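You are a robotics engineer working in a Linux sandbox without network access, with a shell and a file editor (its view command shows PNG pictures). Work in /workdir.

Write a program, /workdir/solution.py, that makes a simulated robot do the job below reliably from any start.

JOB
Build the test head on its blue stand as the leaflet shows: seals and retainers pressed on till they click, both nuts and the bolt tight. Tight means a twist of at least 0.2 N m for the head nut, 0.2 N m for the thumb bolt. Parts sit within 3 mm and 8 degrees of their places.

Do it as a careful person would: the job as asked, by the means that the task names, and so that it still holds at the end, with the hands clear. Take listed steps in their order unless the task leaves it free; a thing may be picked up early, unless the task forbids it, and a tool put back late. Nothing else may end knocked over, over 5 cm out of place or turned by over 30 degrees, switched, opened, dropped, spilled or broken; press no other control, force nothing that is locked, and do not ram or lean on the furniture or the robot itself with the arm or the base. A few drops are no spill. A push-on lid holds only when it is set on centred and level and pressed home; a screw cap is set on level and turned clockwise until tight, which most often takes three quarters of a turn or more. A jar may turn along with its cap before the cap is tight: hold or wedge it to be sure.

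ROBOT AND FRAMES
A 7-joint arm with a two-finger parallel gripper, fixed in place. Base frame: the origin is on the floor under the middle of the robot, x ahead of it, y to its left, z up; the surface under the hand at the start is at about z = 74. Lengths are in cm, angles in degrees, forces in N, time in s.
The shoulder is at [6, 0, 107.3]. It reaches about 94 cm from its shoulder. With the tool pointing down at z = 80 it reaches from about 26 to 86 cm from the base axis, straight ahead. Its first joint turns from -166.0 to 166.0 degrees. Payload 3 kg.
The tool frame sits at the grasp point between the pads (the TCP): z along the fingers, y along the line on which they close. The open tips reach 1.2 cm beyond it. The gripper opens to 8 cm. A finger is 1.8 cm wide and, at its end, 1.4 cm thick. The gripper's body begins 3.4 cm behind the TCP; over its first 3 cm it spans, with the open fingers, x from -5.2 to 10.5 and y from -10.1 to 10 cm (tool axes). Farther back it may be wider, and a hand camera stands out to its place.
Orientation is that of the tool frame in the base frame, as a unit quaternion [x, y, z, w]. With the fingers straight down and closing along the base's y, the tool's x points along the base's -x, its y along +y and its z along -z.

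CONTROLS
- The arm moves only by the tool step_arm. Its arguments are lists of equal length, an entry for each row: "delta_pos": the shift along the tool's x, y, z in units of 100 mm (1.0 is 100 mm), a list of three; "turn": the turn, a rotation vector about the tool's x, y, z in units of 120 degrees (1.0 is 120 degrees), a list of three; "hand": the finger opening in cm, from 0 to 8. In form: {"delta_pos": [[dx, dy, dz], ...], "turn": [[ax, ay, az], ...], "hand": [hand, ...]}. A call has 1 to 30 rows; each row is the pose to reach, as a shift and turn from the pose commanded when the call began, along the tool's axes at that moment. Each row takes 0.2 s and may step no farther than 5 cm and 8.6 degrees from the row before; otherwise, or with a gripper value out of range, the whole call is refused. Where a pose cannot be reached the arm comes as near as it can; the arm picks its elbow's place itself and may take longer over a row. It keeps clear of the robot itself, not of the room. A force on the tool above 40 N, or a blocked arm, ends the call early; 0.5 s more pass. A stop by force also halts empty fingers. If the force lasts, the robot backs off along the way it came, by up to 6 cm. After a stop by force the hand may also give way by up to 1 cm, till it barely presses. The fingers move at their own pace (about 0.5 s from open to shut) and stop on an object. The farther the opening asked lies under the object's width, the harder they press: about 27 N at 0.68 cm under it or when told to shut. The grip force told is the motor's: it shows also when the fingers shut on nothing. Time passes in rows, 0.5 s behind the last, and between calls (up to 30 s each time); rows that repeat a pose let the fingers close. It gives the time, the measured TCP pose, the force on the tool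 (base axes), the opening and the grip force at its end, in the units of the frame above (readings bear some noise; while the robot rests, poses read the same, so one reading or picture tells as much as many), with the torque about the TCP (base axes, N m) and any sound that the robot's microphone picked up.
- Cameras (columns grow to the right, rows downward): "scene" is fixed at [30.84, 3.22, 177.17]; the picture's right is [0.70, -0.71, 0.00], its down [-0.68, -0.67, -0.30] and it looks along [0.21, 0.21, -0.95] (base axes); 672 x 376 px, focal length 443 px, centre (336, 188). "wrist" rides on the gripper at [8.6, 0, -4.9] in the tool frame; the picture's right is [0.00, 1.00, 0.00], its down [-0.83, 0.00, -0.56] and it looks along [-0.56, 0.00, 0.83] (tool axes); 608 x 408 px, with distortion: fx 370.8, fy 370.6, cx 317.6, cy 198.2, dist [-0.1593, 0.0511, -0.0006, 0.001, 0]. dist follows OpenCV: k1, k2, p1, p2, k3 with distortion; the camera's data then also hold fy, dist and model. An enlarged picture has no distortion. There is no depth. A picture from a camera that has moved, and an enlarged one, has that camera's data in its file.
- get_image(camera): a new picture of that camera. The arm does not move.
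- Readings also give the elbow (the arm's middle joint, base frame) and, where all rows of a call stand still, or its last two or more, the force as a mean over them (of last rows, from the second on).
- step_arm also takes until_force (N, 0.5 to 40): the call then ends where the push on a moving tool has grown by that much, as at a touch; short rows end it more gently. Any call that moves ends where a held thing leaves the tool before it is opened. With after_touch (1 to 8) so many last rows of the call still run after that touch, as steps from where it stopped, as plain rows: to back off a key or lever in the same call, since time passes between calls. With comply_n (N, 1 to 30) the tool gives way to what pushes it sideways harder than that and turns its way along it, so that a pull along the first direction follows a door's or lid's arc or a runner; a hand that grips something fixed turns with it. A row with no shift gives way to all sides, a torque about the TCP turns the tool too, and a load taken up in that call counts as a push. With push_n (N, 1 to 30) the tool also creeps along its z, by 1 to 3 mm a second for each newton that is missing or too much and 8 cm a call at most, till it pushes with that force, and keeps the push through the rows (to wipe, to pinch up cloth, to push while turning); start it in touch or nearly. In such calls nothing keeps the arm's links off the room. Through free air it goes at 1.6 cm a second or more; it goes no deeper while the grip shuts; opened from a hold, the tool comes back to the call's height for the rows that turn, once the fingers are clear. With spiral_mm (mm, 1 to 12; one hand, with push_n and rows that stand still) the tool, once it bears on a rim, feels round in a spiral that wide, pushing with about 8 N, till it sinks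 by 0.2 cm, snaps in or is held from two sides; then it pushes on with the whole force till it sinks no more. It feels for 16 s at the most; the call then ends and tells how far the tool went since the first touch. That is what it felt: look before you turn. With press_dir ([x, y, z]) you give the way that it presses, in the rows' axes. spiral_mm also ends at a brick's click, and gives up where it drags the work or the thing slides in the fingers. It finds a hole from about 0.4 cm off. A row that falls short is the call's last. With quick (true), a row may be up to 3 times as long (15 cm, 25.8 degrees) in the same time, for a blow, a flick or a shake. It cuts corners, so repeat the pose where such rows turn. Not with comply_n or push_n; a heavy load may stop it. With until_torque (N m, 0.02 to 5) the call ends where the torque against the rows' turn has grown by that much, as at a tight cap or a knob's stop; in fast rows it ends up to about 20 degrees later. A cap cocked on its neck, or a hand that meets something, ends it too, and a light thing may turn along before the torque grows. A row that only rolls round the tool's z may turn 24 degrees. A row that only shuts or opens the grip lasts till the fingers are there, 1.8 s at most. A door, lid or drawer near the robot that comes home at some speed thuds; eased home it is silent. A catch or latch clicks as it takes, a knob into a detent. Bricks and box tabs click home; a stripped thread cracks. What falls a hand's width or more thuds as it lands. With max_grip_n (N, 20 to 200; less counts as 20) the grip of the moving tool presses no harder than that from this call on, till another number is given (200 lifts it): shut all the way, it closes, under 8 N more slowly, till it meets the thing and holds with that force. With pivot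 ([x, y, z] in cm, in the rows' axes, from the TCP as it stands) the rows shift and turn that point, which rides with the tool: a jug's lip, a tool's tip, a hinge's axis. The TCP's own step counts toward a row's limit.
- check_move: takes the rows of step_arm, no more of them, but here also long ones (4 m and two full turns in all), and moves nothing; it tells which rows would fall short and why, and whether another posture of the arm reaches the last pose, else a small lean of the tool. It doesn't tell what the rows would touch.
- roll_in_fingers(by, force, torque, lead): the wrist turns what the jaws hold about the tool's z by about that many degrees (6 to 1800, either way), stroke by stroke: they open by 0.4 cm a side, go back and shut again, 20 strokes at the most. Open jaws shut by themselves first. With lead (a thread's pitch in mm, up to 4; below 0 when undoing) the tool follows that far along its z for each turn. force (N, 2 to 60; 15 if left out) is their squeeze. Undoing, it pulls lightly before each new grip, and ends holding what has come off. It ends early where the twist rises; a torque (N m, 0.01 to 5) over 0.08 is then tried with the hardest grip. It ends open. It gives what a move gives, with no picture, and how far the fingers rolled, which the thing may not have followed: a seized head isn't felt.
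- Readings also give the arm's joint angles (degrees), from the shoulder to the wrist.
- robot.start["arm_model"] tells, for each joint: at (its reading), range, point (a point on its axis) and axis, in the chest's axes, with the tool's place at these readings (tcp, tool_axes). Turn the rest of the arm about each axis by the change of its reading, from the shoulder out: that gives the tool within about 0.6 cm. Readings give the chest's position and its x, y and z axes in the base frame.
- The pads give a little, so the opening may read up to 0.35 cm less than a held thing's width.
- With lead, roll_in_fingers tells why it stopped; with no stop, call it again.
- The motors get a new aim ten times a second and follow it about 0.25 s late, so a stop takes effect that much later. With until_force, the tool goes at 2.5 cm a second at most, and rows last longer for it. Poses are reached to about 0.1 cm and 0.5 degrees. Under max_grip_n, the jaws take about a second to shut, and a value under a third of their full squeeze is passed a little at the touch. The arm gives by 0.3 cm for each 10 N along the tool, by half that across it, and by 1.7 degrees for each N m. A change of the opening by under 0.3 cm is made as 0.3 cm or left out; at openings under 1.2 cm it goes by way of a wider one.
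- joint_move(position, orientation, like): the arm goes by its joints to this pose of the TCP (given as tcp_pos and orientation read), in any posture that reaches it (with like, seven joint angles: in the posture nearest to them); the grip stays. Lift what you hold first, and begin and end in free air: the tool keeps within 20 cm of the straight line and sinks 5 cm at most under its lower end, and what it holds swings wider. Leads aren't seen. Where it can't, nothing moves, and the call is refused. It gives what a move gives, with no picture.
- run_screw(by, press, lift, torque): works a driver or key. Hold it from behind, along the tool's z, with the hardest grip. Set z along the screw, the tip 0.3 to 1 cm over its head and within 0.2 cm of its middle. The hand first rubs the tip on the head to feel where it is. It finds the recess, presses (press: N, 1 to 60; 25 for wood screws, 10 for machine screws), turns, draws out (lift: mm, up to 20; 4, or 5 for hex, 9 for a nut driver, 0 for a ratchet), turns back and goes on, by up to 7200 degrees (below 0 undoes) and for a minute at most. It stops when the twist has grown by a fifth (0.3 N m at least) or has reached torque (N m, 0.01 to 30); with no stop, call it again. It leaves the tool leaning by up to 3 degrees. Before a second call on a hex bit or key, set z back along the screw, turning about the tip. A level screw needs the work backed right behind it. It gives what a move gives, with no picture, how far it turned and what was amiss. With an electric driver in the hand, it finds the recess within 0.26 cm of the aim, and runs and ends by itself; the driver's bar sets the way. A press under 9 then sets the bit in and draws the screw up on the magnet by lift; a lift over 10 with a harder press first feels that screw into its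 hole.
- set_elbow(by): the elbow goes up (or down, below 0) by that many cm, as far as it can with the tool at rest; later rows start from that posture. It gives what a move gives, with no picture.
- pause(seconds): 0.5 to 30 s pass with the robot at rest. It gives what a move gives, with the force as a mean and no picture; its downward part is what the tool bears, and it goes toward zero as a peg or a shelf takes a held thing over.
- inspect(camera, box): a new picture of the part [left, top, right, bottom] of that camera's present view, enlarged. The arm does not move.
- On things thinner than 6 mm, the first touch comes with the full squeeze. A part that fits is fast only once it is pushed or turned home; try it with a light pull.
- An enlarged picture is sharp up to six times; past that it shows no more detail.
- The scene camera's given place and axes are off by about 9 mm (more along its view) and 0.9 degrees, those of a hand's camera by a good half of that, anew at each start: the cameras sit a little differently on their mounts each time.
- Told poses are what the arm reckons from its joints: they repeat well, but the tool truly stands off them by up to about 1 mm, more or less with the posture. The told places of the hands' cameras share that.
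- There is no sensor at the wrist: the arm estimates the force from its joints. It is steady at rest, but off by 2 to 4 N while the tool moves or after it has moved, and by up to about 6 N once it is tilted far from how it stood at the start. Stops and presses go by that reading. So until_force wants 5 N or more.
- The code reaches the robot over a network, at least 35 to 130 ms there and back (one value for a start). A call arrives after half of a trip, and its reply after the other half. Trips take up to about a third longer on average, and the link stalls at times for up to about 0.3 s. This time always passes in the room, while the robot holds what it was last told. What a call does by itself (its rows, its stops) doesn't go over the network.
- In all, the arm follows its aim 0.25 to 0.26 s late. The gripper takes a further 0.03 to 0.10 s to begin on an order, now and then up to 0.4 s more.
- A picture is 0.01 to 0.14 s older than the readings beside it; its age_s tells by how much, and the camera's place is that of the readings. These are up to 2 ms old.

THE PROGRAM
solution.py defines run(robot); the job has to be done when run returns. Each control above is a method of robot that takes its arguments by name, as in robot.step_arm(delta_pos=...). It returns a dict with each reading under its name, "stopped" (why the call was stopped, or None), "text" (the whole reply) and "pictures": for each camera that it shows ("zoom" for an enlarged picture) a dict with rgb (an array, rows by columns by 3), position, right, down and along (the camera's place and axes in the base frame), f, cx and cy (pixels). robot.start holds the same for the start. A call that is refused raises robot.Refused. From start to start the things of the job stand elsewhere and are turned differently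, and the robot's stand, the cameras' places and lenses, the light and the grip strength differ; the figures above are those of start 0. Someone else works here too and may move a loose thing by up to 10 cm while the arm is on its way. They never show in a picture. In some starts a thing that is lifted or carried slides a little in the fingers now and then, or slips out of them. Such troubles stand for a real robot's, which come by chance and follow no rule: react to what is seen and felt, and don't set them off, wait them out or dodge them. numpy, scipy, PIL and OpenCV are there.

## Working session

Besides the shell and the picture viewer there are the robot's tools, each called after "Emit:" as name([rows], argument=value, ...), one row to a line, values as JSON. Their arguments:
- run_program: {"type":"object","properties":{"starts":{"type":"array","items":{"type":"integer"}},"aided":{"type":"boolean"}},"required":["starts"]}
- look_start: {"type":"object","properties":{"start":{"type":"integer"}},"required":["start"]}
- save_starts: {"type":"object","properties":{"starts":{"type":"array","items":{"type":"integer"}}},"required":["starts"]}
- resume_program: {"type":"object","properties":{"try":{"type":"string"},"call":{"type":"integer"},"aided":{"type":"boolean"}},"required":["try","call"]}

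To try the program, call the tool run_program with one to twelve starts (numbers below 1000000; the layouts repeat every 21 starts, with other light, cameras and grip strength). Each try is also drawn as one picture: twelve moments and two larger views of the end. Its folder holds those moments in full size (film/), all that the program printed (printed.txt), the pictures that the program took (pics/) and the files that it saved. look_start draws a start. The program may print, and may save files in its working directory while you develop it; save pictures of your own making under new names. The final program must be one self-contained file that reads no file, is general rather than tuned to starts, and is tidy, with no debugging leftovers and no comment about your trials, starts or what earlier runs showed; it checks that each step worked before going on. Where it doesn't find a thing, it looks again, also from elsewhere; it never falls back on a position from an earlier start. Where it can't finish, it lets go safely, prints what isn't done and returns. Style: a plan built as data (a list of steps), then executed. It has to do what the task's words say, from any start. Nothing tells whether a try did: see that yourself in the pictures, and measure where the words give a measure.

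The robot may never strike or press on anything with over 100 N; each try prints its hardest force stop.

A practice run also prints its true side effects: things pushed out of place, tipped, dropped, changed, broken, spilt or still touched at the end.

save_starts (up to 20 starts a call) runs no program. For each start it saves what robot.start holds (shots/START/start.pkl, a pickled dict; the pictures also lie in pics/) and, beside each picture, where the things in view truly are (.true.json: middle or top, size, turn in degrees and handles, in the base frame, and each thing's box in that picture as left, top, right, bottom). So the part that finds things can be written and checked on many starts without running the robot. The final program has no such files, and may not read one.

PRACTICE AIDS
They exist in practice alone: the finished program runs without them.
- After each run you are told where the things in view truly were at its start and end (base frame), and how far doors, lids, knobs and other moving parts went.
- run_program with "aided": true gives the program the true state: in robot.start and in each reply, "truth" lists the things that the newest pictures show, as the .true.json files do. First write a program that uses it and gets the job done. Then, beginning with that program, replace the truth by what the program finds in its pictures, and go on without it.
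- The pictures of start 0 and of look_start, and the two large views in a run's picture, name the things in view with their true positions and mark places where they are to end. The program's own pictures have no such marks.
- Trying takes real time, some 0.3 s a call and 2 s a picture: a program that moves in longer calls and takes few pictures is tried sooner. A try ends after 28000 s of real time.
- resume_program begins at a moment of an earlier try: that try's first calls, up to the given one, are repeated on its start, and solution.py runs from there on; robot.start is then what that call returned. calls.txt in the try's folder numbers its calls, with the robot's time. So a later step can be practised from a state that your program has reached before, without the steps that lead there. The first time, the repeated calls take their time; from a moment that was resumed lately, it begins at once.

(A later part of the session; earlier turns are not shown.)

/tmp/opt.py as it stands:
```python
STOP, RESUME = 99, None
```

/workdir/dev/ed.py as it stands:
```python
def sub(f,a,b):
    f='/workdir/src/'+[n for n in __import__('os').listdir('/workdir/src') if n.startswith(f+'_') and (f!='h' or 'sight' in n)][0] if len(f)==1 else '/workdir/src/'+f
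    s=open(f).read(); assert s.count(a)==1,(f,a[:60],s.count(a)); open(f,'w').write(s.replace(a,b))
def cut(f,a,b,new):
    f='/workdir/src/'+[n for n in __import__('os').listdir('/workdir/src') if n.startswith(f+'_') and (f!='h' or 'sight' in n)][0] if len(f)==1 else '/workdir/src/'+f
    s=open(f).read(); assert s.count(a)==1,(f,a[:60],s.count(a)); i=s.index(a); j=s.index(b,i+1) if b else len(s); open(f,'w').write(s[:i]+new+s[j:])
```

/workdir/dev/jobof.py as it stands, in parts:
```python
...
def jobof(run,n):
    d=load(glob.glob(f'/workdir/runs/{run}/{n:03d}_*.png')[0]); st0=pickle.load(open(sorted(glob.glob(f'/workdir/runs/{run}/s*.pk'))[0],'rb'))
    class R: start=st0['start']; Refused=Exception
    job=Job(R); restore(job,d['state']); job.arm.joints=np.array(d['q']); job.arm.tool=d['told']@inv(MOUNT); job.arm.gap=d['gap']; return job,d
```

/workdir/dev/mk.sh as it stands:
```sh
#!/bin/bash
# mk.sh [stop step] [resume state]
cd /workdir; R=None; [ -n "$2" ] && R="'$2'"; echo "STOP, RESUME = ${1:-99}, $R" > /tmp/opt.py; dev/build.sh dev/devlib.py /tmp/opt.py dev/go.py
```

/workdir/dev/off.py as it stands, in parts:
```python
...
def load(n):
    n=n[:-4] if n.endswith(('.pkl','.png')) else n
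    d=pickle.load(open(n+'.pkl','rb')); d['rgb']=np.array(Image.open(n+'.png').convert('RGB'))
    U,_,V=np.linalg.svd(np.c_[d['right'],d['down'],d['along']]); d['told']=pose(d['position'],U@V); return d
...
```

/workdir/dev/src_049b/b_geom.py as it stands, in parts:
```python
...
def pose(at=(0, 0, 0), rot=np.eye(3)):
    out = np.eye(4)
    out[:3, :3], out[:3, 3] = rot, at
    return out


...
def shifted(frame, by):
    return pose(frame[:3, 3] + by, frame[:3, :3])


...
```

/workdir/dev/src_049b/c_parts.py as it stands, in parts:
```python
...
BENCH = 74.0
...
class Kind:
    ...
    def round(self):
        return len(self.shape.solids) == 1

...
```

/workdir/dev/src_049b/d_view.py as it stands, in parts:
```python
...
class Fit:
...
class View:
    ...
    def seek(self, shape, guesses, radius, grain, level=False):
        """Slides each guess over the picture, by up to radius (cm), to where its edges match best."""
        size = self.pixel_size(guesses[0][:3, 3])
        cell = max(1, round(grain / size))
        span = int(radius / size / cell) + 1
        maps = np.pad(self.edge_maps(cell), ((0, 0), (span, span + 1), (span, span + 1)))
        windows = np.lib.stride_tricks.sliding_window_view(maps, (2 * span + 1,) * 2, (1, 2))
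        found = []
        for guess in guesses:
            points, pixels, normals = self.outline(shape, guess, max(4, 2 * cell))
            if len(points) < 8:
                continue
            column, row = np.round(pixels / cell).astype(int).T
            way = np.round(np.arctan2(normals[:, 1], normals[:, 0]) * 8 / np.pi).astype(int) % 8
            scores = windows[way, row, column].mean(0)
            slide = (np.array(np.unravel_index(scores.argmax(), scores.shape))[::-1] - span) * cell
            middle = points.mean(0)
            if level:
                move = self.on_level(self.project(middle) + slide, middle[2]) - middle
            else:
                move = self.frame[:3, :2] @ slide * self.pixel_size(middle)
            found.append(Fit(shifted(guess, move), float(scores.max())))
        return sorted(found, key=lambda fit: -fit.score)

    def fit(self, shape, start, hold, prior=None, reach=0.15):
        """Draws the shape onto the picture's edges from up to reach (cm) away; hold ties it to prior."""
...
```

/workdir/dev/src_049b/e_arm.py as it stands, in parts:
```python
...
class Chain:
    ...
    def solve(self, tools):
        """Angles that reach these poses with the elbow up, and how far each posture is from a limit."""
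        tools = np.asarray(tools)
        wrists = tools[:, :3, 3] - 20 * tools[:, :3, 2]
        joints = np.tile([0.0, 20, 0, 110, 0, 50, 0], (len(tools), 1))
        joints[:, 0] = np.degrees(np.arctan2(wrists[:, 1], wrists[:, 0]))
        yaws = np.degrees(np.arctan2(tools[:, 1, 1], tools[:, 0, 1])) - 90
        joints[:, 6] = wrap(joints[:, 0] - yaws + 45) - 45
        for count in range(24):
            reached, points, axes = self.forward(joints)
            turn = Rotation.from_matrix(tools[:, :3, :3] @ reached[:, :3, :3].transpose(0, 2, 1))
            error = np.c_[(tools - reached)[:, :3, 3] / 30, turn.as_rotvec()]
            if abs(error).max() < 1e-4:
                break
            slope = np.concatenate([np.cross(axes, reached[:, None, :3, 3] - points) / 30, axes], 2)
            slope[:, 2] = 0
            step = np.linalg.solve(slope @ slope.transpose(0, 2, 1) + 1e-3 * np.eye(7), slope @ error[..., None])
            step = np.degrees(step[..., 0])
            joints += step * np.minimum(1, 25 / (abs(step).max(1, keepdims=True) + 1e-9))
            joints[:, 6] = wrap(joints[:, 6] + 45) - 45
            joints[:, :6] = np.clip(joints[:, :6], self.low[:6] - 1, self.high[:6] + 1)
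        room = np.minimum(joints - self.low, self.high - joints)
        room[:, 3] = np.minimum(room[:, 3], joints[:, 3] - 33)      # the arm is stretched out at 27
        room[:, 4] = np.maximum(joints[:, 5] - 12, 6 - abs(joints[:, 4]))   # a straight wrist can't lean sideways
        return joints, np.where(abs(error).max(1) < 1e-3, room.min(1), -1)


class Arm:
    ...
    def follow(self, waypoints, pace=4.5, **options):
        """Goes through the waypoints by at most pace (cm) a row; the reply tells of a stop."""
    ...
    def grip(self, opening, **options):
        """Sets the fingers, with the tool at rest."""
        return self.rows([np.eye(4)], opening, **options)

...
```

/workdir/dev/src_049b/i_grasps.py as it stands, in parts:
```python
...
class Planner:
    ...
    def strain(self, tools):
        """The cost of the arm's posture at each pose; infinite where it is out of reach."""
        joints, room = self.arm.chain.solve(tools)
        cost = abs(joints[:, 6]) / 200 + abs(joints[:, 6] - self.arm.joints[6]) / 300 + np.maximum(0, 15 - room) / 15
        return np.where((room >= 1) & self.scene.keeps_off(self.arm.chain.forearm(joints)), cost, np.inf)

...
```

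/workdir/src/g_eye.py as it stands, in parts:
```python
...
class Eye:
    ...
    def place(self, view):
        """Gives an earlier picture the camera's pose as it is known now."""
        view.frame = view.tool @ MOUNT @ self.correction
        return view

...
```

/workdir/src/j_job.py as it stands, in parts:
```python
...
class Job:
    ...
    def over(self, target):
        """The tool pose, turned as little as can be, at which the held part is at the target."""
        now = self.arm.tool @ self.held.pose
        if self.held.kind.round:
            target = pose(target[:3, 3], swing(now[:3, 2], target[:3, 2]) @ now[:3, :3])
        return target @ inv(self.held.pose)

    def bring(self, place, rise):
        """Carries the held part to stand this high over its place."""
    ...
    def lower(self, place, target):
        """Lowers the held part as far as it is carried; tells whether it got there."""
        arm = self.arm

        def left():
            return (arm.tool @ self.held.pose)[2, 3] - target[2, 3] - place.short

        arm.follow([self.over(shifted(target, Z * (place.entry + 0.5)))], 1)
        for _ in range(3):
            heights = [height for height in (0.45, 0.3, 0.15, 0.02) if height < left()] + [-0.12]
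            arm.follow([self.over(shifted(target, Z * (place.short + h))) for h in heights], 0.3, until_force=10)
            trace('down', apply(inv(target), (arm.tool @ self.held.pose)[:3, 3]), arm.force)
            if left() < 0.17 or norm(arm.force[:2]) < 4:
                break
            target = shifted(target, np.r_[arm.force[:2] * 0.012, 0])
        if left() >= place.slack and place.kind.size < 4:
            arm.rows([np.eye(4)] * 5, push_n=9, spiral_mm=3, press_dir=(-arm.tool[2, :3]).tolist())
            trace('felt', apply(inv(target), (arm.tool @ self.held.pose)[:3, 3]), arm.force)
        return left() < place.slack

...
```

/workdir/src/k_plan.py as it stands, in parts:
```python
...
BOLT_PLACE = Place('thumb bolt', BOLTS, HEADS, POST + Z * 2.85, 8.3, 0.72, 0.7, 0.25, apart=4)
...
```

```bash
cd /workdir && cat dev/devlib.py | head -120; cat dev/go.py; grep -il "above 40\|force on the tool\|STOP" runs/04[5-9]*/*.txt runs/04[5-9]*/*.log 2>/dev/null | head; ls runs/047_start89 | grep -v png | grep -v '\.pk' | head
```

```text
import pickle, time, os, json
from PIL import Image
np.set_printoptions(precision=2, suppress=True, linewidth=200)
LOG = dict(n=0, tag='v', truth=None, calls=0, time=0, name='')
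def trace(*a):
    with open('log.txt', 'a') as f: print('[%d %.0f %s]' % (LOG['calls'], LOG['time'], LOG['name'][:3]), *a, file=f)
class Spy:
    """saves every picture with its camera data"""
    def __init__(s, robot, start=None): s._r = robot; s.start = {**(start or {}), **{k: v for k, v in robot.start.items() if not (start and k == 'pictures')}}; s.Refused = robot.Refused; s.last = s.start
    def __getattr__(s, name):
        f = getattr(s._r, name)
        def call(**kw):
            LOG['calls'] += 1
            if LOG['time'] > 2500: print('DEV TIME CAP'); raise SystemExit
            r = f(**kw)
            if 'tcp_pos' in r:
                s.last = r; LOG['time'] = r['time']
                extra = {k: v for k, v in r.items() if v and k not in ('text', 'time', 'tcp_pos', 'orientation', 'wrist_force', 'moment', 'finger_gap', 'grasp_force', 'joint angles', 'elbow', 'chest position', 'chest axes', 'pictures', 'truth') and not k.startswith(('joints allow', 'stopped in', 'mean force', 'stops so'))}
                if 'stopped' in extra: extra['stopped'] = extra['stopped'].split(';')[0].replace('the force on the tool changed by as much as was asked', 'FORCE').replace('stopped in ', '')
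                lines = [l for l in r['text'].split('\n') if l.split(':')[0] not in r]
                if extra or lines: trace('   >>', name, extra, lines)
            if name == 'inspect':
                p = r['pictures']['zoom']; nm = '%03d_%s' % (LOG['n'], LOG['tag']); LOG['n'] += 1; LOG['truth'] = r.get('truth'); LOG.setdefault('all', []).extend(r.get('truth') or []); LOG['name'] = nm
                Image.fromarray(p['rgb']).save(nm + '.png', compress_level=1)
                d = {k: v for k, v in p.items() if k != 'rgb'}; d.update(truth=r.get('truth'), name=nm, gap=s.last['finger_gap'], box=kw['box'], q=s.last['joint angles'])
                if 'job' in LOG: d['state'] = state(LOG['job'])
                pickle.dump(d, open(nm + '.pkl', 'wb'))
            return r
        return call
def state(job):
    return dict(upset=job.scene.upset, C=job.sight.eye.correction, hues=job.scene.hues, bare=np.packbits(job.scene.bare), foot=list(job.scene.footings), things=[(t.kind.name, t.pose, t.loose, t.score) for t in job.scene.things], calls=LOG['calls'], n=LOG['n'],
                held=(job.held.kind.name, job.held.pose) if job.held else None, opening=job.arm.opening, built={k.name: job.scene.things.index(t) for k, t in getattr(job, 'built', {}).items() if t in job.scene.things}, done=[0] * len(getattr(job, 'done', [])), tried={k.name: v for k, v in getattr(job, 'tried', {}).items()}, clicks=list(getattr(job.arm, 'clicks', [])))
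def restore(job, st):
    kinds = {k.name: k for k in globals().values() if isinstance(k, Kind)}
    sc = job.scene; sc.things[:] = [Thing(kinds[n], p, l, s) for n, p, l, s in st['things']]; sc.hues = st.get('hues'); job.sight.eye.correction = st['C']
    if 'bare' in st: sc.bare = np.unpackbits(st['bare']).reshape(sc.bare.shape) > 0; PL = {p.name: p for _, p in PLAN if p}; job.built = {PL[k]: sc.things[i] for k, i in st['built'].items()}; job.done = st['done']; job.tried = {PL[k]: v for k, v in st['tried'].items()}; job.arm.clicks = st.get('clicks', [])
    sc.footings = st.get('foot') or [p for t in sc.things if not t.loose for p in t.skin[::5] if p[2] < BENCH + 1]
    for t in sc.things:
        if t.kind.name in ('stand', 'leaflet', 'kitting board'): setattr(sc, t.kind.name.split()[-1], t)
    sc.upset = st.get('upset', True)
    job.held = Thing(kinds[st['held'][0]], st['held'][1]) if st['held'] else None; job.arm.opening = st['opening']
def save(job, name):
    job.arm.rows([np.eye(4)])
    pickle.dump(dict(state(job), start={k: v for k, v in job.arm.robot.start.items()}), open(name + '.pk', 'wb')); trace('SAVED', name, 'call', LOG['calls']); print('saved', name, LOG['calls'])
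def begin(robot, path=None):
    st = pickle.load(open('/workdir/runs/' + path, 'rb')) if path else None
    job = Job(Spy(robot, st and st['start']))
    if st: restore(job, st); LOG['calls'] = st['calls']
    LOG['job'] = job
    return job
def truth_of(job, name):
    S = job.scene.stand.pose
    return [(np.round(apply(inv(S), t['centre']), 2).tolist(), t['tilt']) for t in LOG['truth'] or [] if name in t['name'] and 'centre' in t and norm(apply(inv(S), t['centre'])[:2]) < 9]
TRUE_NAMES={'bright intake valve':INTAKE,'black exhaust valve':EXHAUST,'cylinder head':HEADS,'head nut':NUTS,'spring seat':SEATS,'stem seal':SEALS,'valve spring':SPRINGS,'spring retainer':RETAINERS,'lash cap':CAPS,'rocker carrier':CARRIERS,'thumb bolt':BOLTS}
def check(kind, frame):
    ts = [t for t in LOG['truth'] or [] if TRUE_NAMES.get(t['name']) is kind and 'centre' in t]
    if not ts: return ''
    m = apply(frame, kind.middle); t = min(ts, key=lambda t: norm(m - t['centre']))
    return '| err %s t%s' % ((m - t['centre']).round(2), t['tilt'])
def checkpoint(job):
    job.arm.rows([np.eye(4)]); n = len(job.done)
    pickle.dump(dict(state(job), start=dict(job.arm.robot.start)), open('s%02d.pk' % n, 'wb')); trace('SAVED s%02d' % n, 'call', LOG['calls'])
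    if n >= LOG.get('stop', 99): raise SystemExit
def run(robot):
    job = begin(robot, RESUME); LOG['stop'] = STOP
    try: execute(job)
    except SystemExit: pass
    except Exception:
        import traceback; trace(traceback.format_exc()); print(traceback.format_exc()[-600:])
runs/045_start63/log.txt
runs/045_start65/log.txt
runs/045_start67/log.txt
runs/045_start68/log.txt
runs/045_start70/log.txt
runs/045_start72/log.txt
runs/045_start73/log.txt
runs/045_start74/log.txt
runs/045_start79/log.txt
runs/045_start82/log.txt
calls.txt
film
log.txt
pics
printed.txt
solution.py
```

```bash
cd /workdir && grep -h ">>" runs/04[05-9]*/log.txt | grep -o "'stopped': '[^']*'" | sed 's/[0-9.]\+/N/g' | sort | uniq -c | sort -rn | cut -c1-220 | head -12; grep -B4 -A2 "rose above\|above 40\|over 40\|exceed" runs/04[05-9]*/log.txt | cut -c1-260 | head -60
```

```text
    376 'stopped': 'row N: FORCE'
    131 'stopped': 'row N: the torque grew by the amount asked'
     60 'stopped': 'row N: it sank and bears again, or is held from two sides'
     37 'stopped': 'row N: the held thing left the tool'
     10 'stopped': 'row N: the force on the tool passed its limit at N N (the readings are from after the stop)'
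      4 'stopped': 'row N: the arm was blocked (forearm on something outside)'
      1 'stopped': 'row N: the arm was blocked'
```

```bash
cd /workdir && cat > /tmp/p2.py <<'EOF'
import pickle,glob,numpy as np,re,collections
rows=[]
for f in sorted(glob.glob('runs/04[0579]_start*/[0-9]*.pkl')):
    d=pickle.load(open(f,'rb')); q=d['q']
    rows.append((f.split('/')[1],d['name'],q,d.get('state',{}).get('held')))
print(len(rows))
c=collections.Counter()
for r,n,q,h in rows:
    if q[5]<14: c[(re.sub(r'^\d+_','',n), bool(h))]+=1
print(c)
for r,n,q,h in rows:
    if q[5]<14 and (h or 'prepare' not in n): print(r,n,q,h and h[0])
print(np.percentile([q[5] for r,n,q,h in rows if 'prepare' in n],[0,1,5,20,50]))
EOF
python3 /tmp/p2.py | cut -c1-600 | head -50
```

```text
10649
Counter({('put_thumb_bolt', True): 9, ('put_thumb_bolt', False): 4, ('put_exhaust_spring_retainer', False): 3, ('put_intake_spring_retainer', False): 2, ('put_exhaust_nut', False): 2, ('put_intake_lash_cap', False): 2, ('put_exhaust_stem_seal', False): 2, ('put_intake_valve', False): 1})
040_start45 130_put_intake_spring_retainer [-21.5, 8.2, -1.2, 160.9, 0.0, 10.6, -2.8] None
040_start52 148_put_exhaust_nut [66.5, 52.0, -13.1, 88.8, -100.3, 13.4, -52.1] None
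045_start65 083_put_exhaust_nut [50.8, 9.0, 11.6, 158.3, -6.9, 13.0, -1.2] None
045_start79 152_put_intake_lash_cap [47.4, 11.2, -2.1, 155.6, 1.6, 13.0, 3.6] None
045_start87 159_put_exhaust_spring_retainer [-11.3, 8.1, -9.7, 161.0, 7.3, 10.9, 2.0] None
045_start87 185_put_thumb_bolt [-2.1, -6.9, 2.5, 150.1, 4.4, 0.9, -3.4] thumb bolt
045_start87 186_put_thumb_bolt [-2.1, -6.9, 2.5, 150.1, 4.4, 0.9, -3.4] thumb bolt
045_start87 187_put_thumb_bolt [-8.7, -2.9, 8.2, 151.0, -3.2, -4.3, 3.1] thumb bolt
045_start87 188_put_thumb_bolt [-35.4, 6.2, 23.5, 137.9, -109.1, -4.7, 98.0] None
047_start90 192_put_intake_valve [38.6, 16.4, 6.0, 153.6, 10.0, -14.2, -8.0] None
047_start93 110_put_exhaust_stem_seal [45.5, 5.1, 12.1, 166.0, -7.8, 9.1, 5.3] None
047_start93 137_put_exhaust_spring_retainer [66.1, 7.3, 7.2, 162.4, -5.0, 10.0, 8.1] None
049_start108 142_put_intake_spring_retainer [-14.2, 8.4, -7.0, 160.7, 5.8, 11.1, 3.2] None
049_start108 197_put_thumb_bolt [-6.3, -7.0, 7.6, 149.5, 6.4, 1.7, -5.4] thumb bolt
049_start108 198_put_thumb_bolt [-6.3, -7.0, 7.6, 149.5, 6.4, 1.7, -5.4] thumb bolt
049_start108 199_put_thumb_bolt [-2.2, -2.6, 4.7, 150.4, 12.5, -3.3, -10.7] thumb bolt
049_start108 200_put_thumb_bolt [-48.6, 7.0, 57.7, 151.9, 40.9, -14.8, -36.6] None
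049_start114 120_put_exhaust_stem_seal [46.1, 5.0, 11.9, 166.2, -6.1, 9.1, 4.1] None
049_start114 148_put_exhaust_spring_retainer [53.5, 7.7, 18.0, 162.0, -13.9, 11.1, 5.0] None
049_start121 151_put_intake_lash_cap [59.5, 11.5, -12.2, 155.3, 9.6, 13.7, -1.5] None
049_start121 170_put_thumb_bolt [38.9, 2.9, 5.3, 137.2, -1.0, 4.5, 0.8] thumb bolt
049_start121 171_put_thumb_bolt [38.9, 2.9, 5.3, 137.2, -1.0, 4.5, 0.8] thumb bolt
049_start121 172_put_thumb_bolt [40.4, 6.6, 3.2, 137.9, -5.4, 0.6, 4.6] thumb bolt
049_start121 173_put_thumb_bolt [50.1, 11.1, -7.7, 142.3, -10.8, -8.1, 9.7] None
049_start123 181_put_thumb_bolt [-20.6, 34.5, 73.2, 134.2, 51.5, 5.3, -105.2] None
[33.5  34.2  46.57 82.5  91.5 ]
```

```bash
cd /workdir && for f in $(grep -l "passed its limit\|blocked" runs/04[05-9]*/log.txt); do echo "== $f"; grep -B3 -A2 "passed its limit" $f | cut -c1-210 | head -24; done | head -120
```

```text
== runs/040_start52/log.txt
[351 775 143]    >> step_arm {'hardest press of base, trunk or arm so far': '45 N'} []
[352 775 144] measure head nut 0.57 [ 0.03  0.   -0.02] lean 179 
[353 780 144]    >> step_arm {'stopped': 'row 3: the arm was blocked (forearm on something outside)', 'hardest press of base, trunk or arm so far': '45 N'} []
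[354 782 144]    >> step_arm {'stopped': 'row 4: the force on the tool passed its limit at 40 N (the readings are from after the stop)', 'hardest press of base, trunk or arm so far': '45 N'} []
[354 782 144] at grasp [-1.31 -0.51  1.95] [ 0.9 -2.4 -0.3] tilt 48 -30
[354 782 144] TROUBLE the fingers met something on their way to the head nut
== runs/040_start54/log.txt
[588 1244 176]    bolt 0.55 [-0.19  0.12 -0.21]
[588 1244 176]    swung [-0.51 -2.47  0.63] | err [-0.03  0.1   0.  ] t3
[590 1246 177]    drift 0.65 [ 0.06  0.1  -0.01]
[592 1253 177]    >> step_arm {'stopped': 'row 28: the force on the tool passed its limit at 40 N (the readings are from after the stop)'} []
[592 1253 177] down [-0.05 -0.13  0.77] [ 3.8 -0.2 -4.1]
[595 1256 178]    drift 0.60 [0.04 0.13 0.02]
== runs/040_start56/log.txt
[582 1157 179]    bolt 0.80 [-0.08 -0.04 -0.12]
[582 1157 179]    swung [ 0.19 -1.01 -0.14] 
[584 1158 180]    drift 0.65 [ 0.05  0.06 -0.01]
[586 1165 180]    >> step_arm {'stopped': 'row 28: the force on the tool passed its limit at 40 N (the readings are from after the stop)'} []
[586 1165 180] down [-0.07 -0.06  0.9 ] [-0.8 -2.3 -0.8]
[588 1168 181]    bolt 0.57 [ 0.03  0.02 -0.07]
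== runs/045_start72/log.txt
[164 255 124] down [0.04 0.18 1.58] [1.3 1.1 3.4]
[166 256 125]    held intake valve 0.35 0.59 0.54 slid 0.26 [ 0.3  -0.01  0.1 ] [-0.11 -0.33  0.02] | err [-0.04 -0.54  1.23] t1
[166 256 125]    drift 0.43 [0.04 0.01 0.04]
[167 258 125]    >> step_arm {'stopped': 'row 5: the force on the tool passed its limit at 40 N (the readings are from after the stop)'} []
[168 259 125]    >> step_arm {'stopped': 'row 3: FORCE'} []
[168 259 125] down [0.01 0.04 1.47] [-0.2  0.7  1.5]
== runs/045_start73/log.txt
[162 266 108] down [-0.01  0.11  1.29] [ 0.8 -0.3  0.6]
[164 268 109]    held intake valve 0.60 0.64 0.54 slid 0.14 [-0.09 -0.   -0.11] [-0.03  2.85  0.02] | err [-0.08 -0.36  1.04] t0
[164 268 109]    drift 0.47 [ 0.04  0.12 -0.02]
[165 270 109]    >> step_arm {'stopped': 'row 5: the force on the tool passed its limit at 40 N (the readings are from after the stop)'} []
[166 272 109]    >> step_arm {'stopped': 'row 4: FORCE'} []
[166 272 109] down [-0.06  0.04  1.38] [-0.2  0.7  0.8]
--
[459 735 208] down [-0.02  0.07  1.36] [ 1.4 -0.2  0.4]
[461 737 209]    held intake valve 0.66 0.67 0.63 slid 0.02 [-0.01  0.   -0.02] [-0.05  1.28  0.02] | err [-0.17 -0.38  1.04] t1
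[461 737 209]    drift 0.47 [ 0.04  0.16 -0.03]
[462 739 209]    >> step_arm {'stopped': 'row 5: the force on the tool passed its limit at 40 N (the readings are from after the stop)'} []
[463 740 209]    >> step_arm {'stopped': 'row 3: FORCE'} []
[463 740 209] down [0.06 0.01 1.36] [ 1.1 -0.9  0.9]
--
[494 791 218] down [-0.08  0.28  1.38] [ 2.3 -0.3  2.6]
[496 793 219]    held intake valve 0.65 0.55 0.62 slid 0.01 [ 0.01 -0.   -0.01] [ 0.24  1.66 -0.01] | err [-0.15 -0.38  1.07] t0
[496 793 219]    drift 0.47 [ 0.05  0.1  -0.05]
[497 795 219]    >> step_arm {'stopped': 'row 5: the force on the tool passed its limit at 40 N (the readings are from after the stop)'} []
[498 796 219]    >> step_arm {'stopped': 'row 4: FORCE'} []
[498 796 219] down [-0.05  0.12  1.38] [2.2 0.7 0.6]
[500 798 220]    held intake valve 0.64 0.59 0.53 slid 0.02 [ 0.02 -0.    0.01] [0.11 0.89 0.01] | err [-0.19 -0.4   1.04] t1
[500 798 220]    drift 0.45 [ 0.01  0.1  -0.06]
[501 800 220]    >> step_arm {'stopped': 'row 5: the force on the tool passed its limit at 40 N (the readings are from after the stop)'} []
[502 801 220]    >> step_arm {'stopped': 'row 3: FORCE'} []
== runs/045_start85/log.txt
[608 1245 187]    bolt 0.77 [-0.04 -0.01 -0.07]
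[608 1245 187]    swung [ 0.01 -0.57 -0.01] 
[610 1247 188]    drift 0.64 [0.02 0.08 0.03]
[612 1255 188]    >> step_arm {'stopped': 'row 30: the force on the tool passed its limit at 40 N (the readings are from after the stop)'} []
[612 1255 188] down [ 0.01 -0.03  0.83] [-3.  -0.1 -1. ]
[615 1257 189]    drift 0.66 [0.   0.12 0.02]
== runs/047_start89/log.txt
[483 1096 155] ===== put exhaust lash cap 0
[486 1100 157] measure lash cap 0.67 [ 0.07  0.02 -0.  ] lean 0 | err [ 0.1  -0.1   0.02] t0
[489 1112 158] measure lash cap 0.77 [-0.06 -0.03  0.01] lean 0 | err [ 0.04 -0.13  0.04] t0
[491 1118 158]    >> step_arm {'stopped': 'row 6: the force on the tool passed its limit at 40 N (the readings are from after the stop)'} []
[491 1118 158] at grasp [-0.04  0.    0.05] [-2.8  0.9  0.1] tilt 36 36
[492 1119 158] gripped lash cap 1.14 [-2.5  0.4 -0.2]
```

```bash
cd /workdir && python3 - <<'EOF'
exec(open('/workdir/dev/ed.py').read())
sub('e', """        room[:, 4] = np.maximum(joints[:, 5] - 12, 6 - abs(joints[:, 4]))   # a straight wrist can't lean sideways
""", """        bend = joints[:, 5]     # a nearly straight wrist can't lean sideways, and must not pass through straight
        room[:, 4] = np.maximum(bend - 12, np.minimum(6 - abs(joints[:, 4]), bend - 2))
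""")
sub('i', """        cost = abs(joints[:, 6]) / 200 + abs(joints[:, 6] - self.arm.joints[6]) / 300 + np.maximum(0, 15 - room) / 15
""", """        cost = (abs(joints[:, 6]) / 200 + abs(joints[:, 6] - self.arm.joints[6]) / 300
                + np.maximum(0, 15 - room) / 15 + np.maximum(0, 25 - joints[:, 5]) / 10)
""")
sub('d', """        return sorted(found, key=lambda fit: -fit.score)
""", """        return sorted(found, key=lambda fit: -fit.score) or [Fit(guesses[0])]
""")
sub('j', """            heights = [height for height in (0.45, 0.3, 0.15, 0.02) if height < left()] + [-0.12]
            arm.follow([self.over(shifted(target, Z * (place.short + h))) for h in heights], 0.3, until_force=10)
""", """            heights = [height for height in np.linspace(0.9, 0.02, 7) if height < left()] + [-0.12]
            way = [self.over(shifted(target, Z * (place.short + height))) for height in heights]
            hard = 'limit' in str(arm.follow(way, 0.3, until_force=10)['stopped'])
""")
sub('j', "            if left() < 0.17 or norm(arm.force[:2]) < 4:", "            if hard or left() < 0.17 or norm(arm.force[:2]) < 4:")
sub('j', """        arm = self.arm
        if not self.held:
            arm.grip(max(arm.opening, arm.gap + 0.4, 1.3))
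        rise = max(2, BENCH + 20 - arm.tool[2, 3])
        arm.follow([arm.tool @ pose(-Z * 2), shifted(arm.tool @ pose(-Z * 4), Z * rise)], 2)
""", """        arm = self.arm
        if not self.held:
            arm.grip(max(arm.opening, arm.gap + 0.4, 1.3))
        back, rise = 2 * (Z if self.held else -arm.tool[:3, 2]), max(2, BENCH + 20 - arm.tool[2, 3])
        arm.follow([shifted(arm.tool, back), shifted(arm.tool, 2 * back + Z * rise)], 2)
""")
EOF
cat dev/jobof.py; cat dev/t4.py; cat dev/build.sh
```

```text
exec(open('/workdir/dev/data.py').read())
def jobof(run,n):
    d=load(glob.glob(f'/workdir/runs/{run}/{n:03d}_*.png')[0]); st0=pickle.load(open(sorted(glob.glob(f'/workdir/runs/{run}/s*.pk'))[0],'rb'))
    class R: start=st0['start']; Refused=Exception
    job=Job(R); restore(job,d['state']); job.arm.joints=np.array(d['q']); job.arm.tool=d['told']@inv(MOUNT); job.arm.gap=d['gap']; return job,d
# planner on the true scenes of the data set
exec(open('/workdir/dev/data.py').read())
def work(run):
    st=dict(load(sorted(glob.glob(run+'/*_wide.png'))[0])['state'],start=pickle.load(open(RUNS[0]+'/end.pk','rb'))['start'])
    class R: start=st['start']; Refused=Exception
    job=Job(R); restore(job,st); sc=job.scene; out=[]
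    sc.hues=hues_of(run); job.sight.tell=lambda *a:None
    for f in sorted(glob.glob(run+'/*_wide.png')): job.sight.scan(opened(f)[0])
    for k,t in enumerate(parts_of(run)):
        kind=TN[t['name']]; c=np.array(t['centre'])
        if t['tilt']==0 and kind.round: sc.add(kind,pose((*c[:2],t['foot_top_z'][0]))); continue
        f=glob.glob(run+'/*_close%02d.png'%k)
        if not f: out.append('no picture '+kind.name); continue
        v=opened(f[0])[0].coarse(c); L=layers(sc,v,c); p=c
        if kind.core:
            m=L['part']&(norm(v.ground(BENCH+1)-c,axis=2)<6)&~grown(v.silhouette(sc.stand.shape),3); d=cv2.distanceTransform(m.astype(np.uint8),cv2.DIST_L2,3); p=v.on_level(np.array(np.unravel_index(d.argmax(),d.shape)[::-1]),BENCH+1)
        fit=identify(sc,v,kind,p); sc.add(kind,fit.pose).score=fit.score
    sc.footings+=[p.middle for p in sc.loose()]
    for p in sc.loose():
        t0=time.time(); g=job.planner.building_grasp(p)
        if not g:
            g=job.planner.moving_grasp(p); s='%s r%.0f lean%.0f sc%.2f:'%(p.kind.name.split()[-1],norm(p.middle[:2]),p.lean,p.score)
            if g:
                held=replace(p,pose=inv(g.tool)@p.pose); job.arm.tool=g.tool
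                try: T=job.planner.setting_down(held,g.tilt,g.grip.width+1.6); th=Thing(p.kind,T@held.pose); s+=' tilt %.0f>%.0f w%.1f lean>%.0f drop %.2f r%.0f'%(np.degrees(np.arcsin(g.tool[2,0])),g.tilt,g.grip.width,th.lean,th.skin[:,2].min()-BENCH,norm(th.middle[:2]))
                except Trouble as e: s+=' NO SPOT'
            else: b=job.planner.blocker(p); s+=' BLOCKED by %s'%(b and b.kind.name)
            out.append(s+' %.1fs'%(time.time()-t0))
    return run[-2:]+' (%d) '%len(sc.loose())+'\n   '.join(out)
if __name__=='__main__':
    with Pool(2) as P: print('\n'.join(P.map(work,[r for r in RUNS if r[-2:] in sys.argv[1:]],1)))
#!/bin/bash
# build.sh [extra files]: concatenates the sources into solution.py
cd /workdir; cat src/*.py "$@" > solution.py; python3 -c "import solution"
```

```bash
cd /workdir && head -12 dev/data.py; cat > /tmp/p3.py <<'EOF'
exec(open('/workdir/dev/jobof.py').read())
for run in sorted(glob.glob('/workdir/runs/04[579]_start*')):
    for f in sorted(glob.glob(run+'/*put_thumb_bolt.pkl')):
        d=pickle.load(open(f,'rb'))
        if d['state']['held']:
            job,d=jobof(run.split('/')[-1],int(f.split('/')[-1][:3])); got=[]
            job.mover.go=lambda goal,*a,**k: got.append(goal)
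            try: job.bring(BOLT_PLACE,12.3)
            except Trouble as e: print(run[-12:],e); break
            q=job.arm.chain.solve([got[0],shifted(got[0],-Z*4),shifted(got[0],-Z*11.6)])[0]
            print(run[-12:],'was %5.0f'%d['q'][5],'now j6',q[:,5].round(),'j5',q[:,4].round(),'j7 %.0f'%q[0,6]); break
EOF
dev/mk.sh; OMP_NUM_THREADS=1 python3 /tmp/p3.py
```

```text
exec(open('/workdir/dev/off.py').read()); exec(open('/workdir/dev/devlib.py').read())
from multiprocessing import Pool
cv2.setNumThreads(1)
def trace(*a): pass
TN={k.replace('_',' '):v for k,v in NAMES.items()}
RUNS=sorted(glob.glob('/workdir/runs/029_*')+glob.glob('/workdir/runs/030_*'))
TC=pickle.load(open('/workdir/dev/trueC.pk','rb'))
def parts_of(run):
    ps=json.load(open(run+'/parts.json')); ps.sort(key=lambda t: heading(t['centre'])); return ps
def scene_of(st):
    class J: pass
    j=J(); j.scene=Scene(); j.sight=J(); j.sight.eye=J(); j.arm=J(); restore(j,st); return j.scene
/045_start63 was    37 now j6 [37. 33. 27.] j5 [-41. -46. -58.] j7 84
/045_start65 was    34 now j6 [35. 31. 27.] j5 [52. 58. 71.] j7 -91
/045_start70 was    29 now j6 [31. 29. 27.] j5 [65. 72. 85.] j7 -97
/045_start74 was    40 now j6 [40. 37. 32.] j5 [49. 54. 64.] j7 -93
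/045_start79 was    40 now j6 [39. 36. 31.] j5 [50. 54. 65.] j7 -93
/045_start82 was    34 now j6 [35. 32. 27.] j5 [51. 57. 69.] j7 -88
/045_start85 was    28 now j6 [32. 29. 27.] j5 [59. 65. 77.] j7 -90
/045_start87 was     1 now j6 [37. 34. 30.] j5 [53. 58. 72.] j7 -95
047_start101 was    37 now j6 [40. 37. 32.] j5 [50. 55. 65.] j7 -93
047_start102 was    38 now j6 [43. 42. 40.] j5 [70. 75. 83.] j7 -111
/047_start88 was    36 now j6 [35. 32. 26.] j5 [46. 52. 65.] j7 -87
/047_start89 was    43 now j6 [43. 41. 40.] j5 [72. 77. 87.] j7 -114
/047_start92 was    38 now j6 [46. 44. 42.] j5 [69. 73. 82.] j7 -114
/047_start93 was    38 now j6 [36. 33. 29.] j5 [52. 59. 72.] j7 -94
/047_start94 was    41 now j6 [48. 47. 45.] j5 [73. 77. 85.] j7 -118
/047_start96 was    40 now j6 [43. 41. 40.] j5 [70. 74. 83.] j7 -110
/047_start97 was    34 now j6 [34. 31. 27.] j5 [53. 60. 74.] j7 -92
/047_start98 was    28 now j6 [38. 35. 30.] j5 [-49. -54. -64.] j7 89
/047_start99 was    35 now j6 [35. 33. 31.] j5 [65. 72. 84.] j7 -102
049_start105 was    43 now j6 [43. 41. 40.] j5 [73. 78. 88.] j7 -114
049_start106 was    30 now j6 [31. 28. 24.] j5 [-49. -54. -66.] j7 80
049_start108 was     2 now j6 [38. 34. 30.] j5 [52. 58. 71.] j7 -96
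049_start111 was    39 now j6 [39. 36. 31.] j5 [51. 56. 68.] j7 -95
049_start113 was    33 now j6 [33. 30. 27.] j5 [54. 61. 75.] j7 -92
049_start114 was    38 now j6 [37. 33. 29.] j5 [53. 59. 72.] j7 -95
049_start115 was    34 now j6 [34. 30. 24.] j5 [-42. -48. -61.] j7 81
049_start117 was    40 now j6 [43. 41. 40.] j5 [70. 75. 84.] j7 -110
049_start121 was     4 now j6 [39. 35. 31.] j5 [49. 54. 65.] j7 -92
049_start123 was    18 now j6 [33. 32. 31.] j5 [75. 82. 93.] j7 -106
049_start124 was    34 now j6 [37. 36. 35.] j5 [74. 80. 90.] j7 -109
```

```bash
cd /workdir && cat dev/off.py | head -5; ls -d runs/029_* runs/030_* | sed 's/.*\(..\)$/\1/' | tr '\n' ' ' > /tmp/ids; OMP_NUM_THREADS=1 timeout 560 python3 dev/t4.py $(cat /tmp/ids) > /tmp/t4new.txt; grep -c tilt /tmp/t4new.txt; grep "BLOCKED\|NO SPOT" /tmp/t4new.txt; tail -5 /tmp/t4new.txt
```

```text
import sys, glob, pickle, time
from PIL import Image
for f in sorted(glob.glob('/workdir/src/*.py')): exec(compile(open(f).read(),f,'exec'))
np.set_printoptions(precision=3,suppress=True,linewidth=170)
def load(n):
36
   head r54 lean0 sc0.79: BLOCKED by intake valve 2.2s
   cap r92 lean0 sc0.00: tilt -24>-24 w1.3 lean>0 drop 0.00 r65 3.1s
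40 (16) carrier r87 lean0 sc0.65: tilt -6>-6 w1.9 lean>0 drop 0.00 r59 0.7s
   spring r62 lean95 sc0.53: tilt 42>-36 w2.4 lean>173 drop 0.00 r55 2.9s
   seal r93 lean0 sc0.00: tilt -30>-30 w1.6 lean>0 drop 0.00 r55 3.2s
   retainer r91 lean0 sc0.00: tilt -24>-24 w2.5 lean>0 drop 0.00 r55 3.8s
```

```bash
cd /workdir && dev/mk.sh
```

```text
(no output)
```

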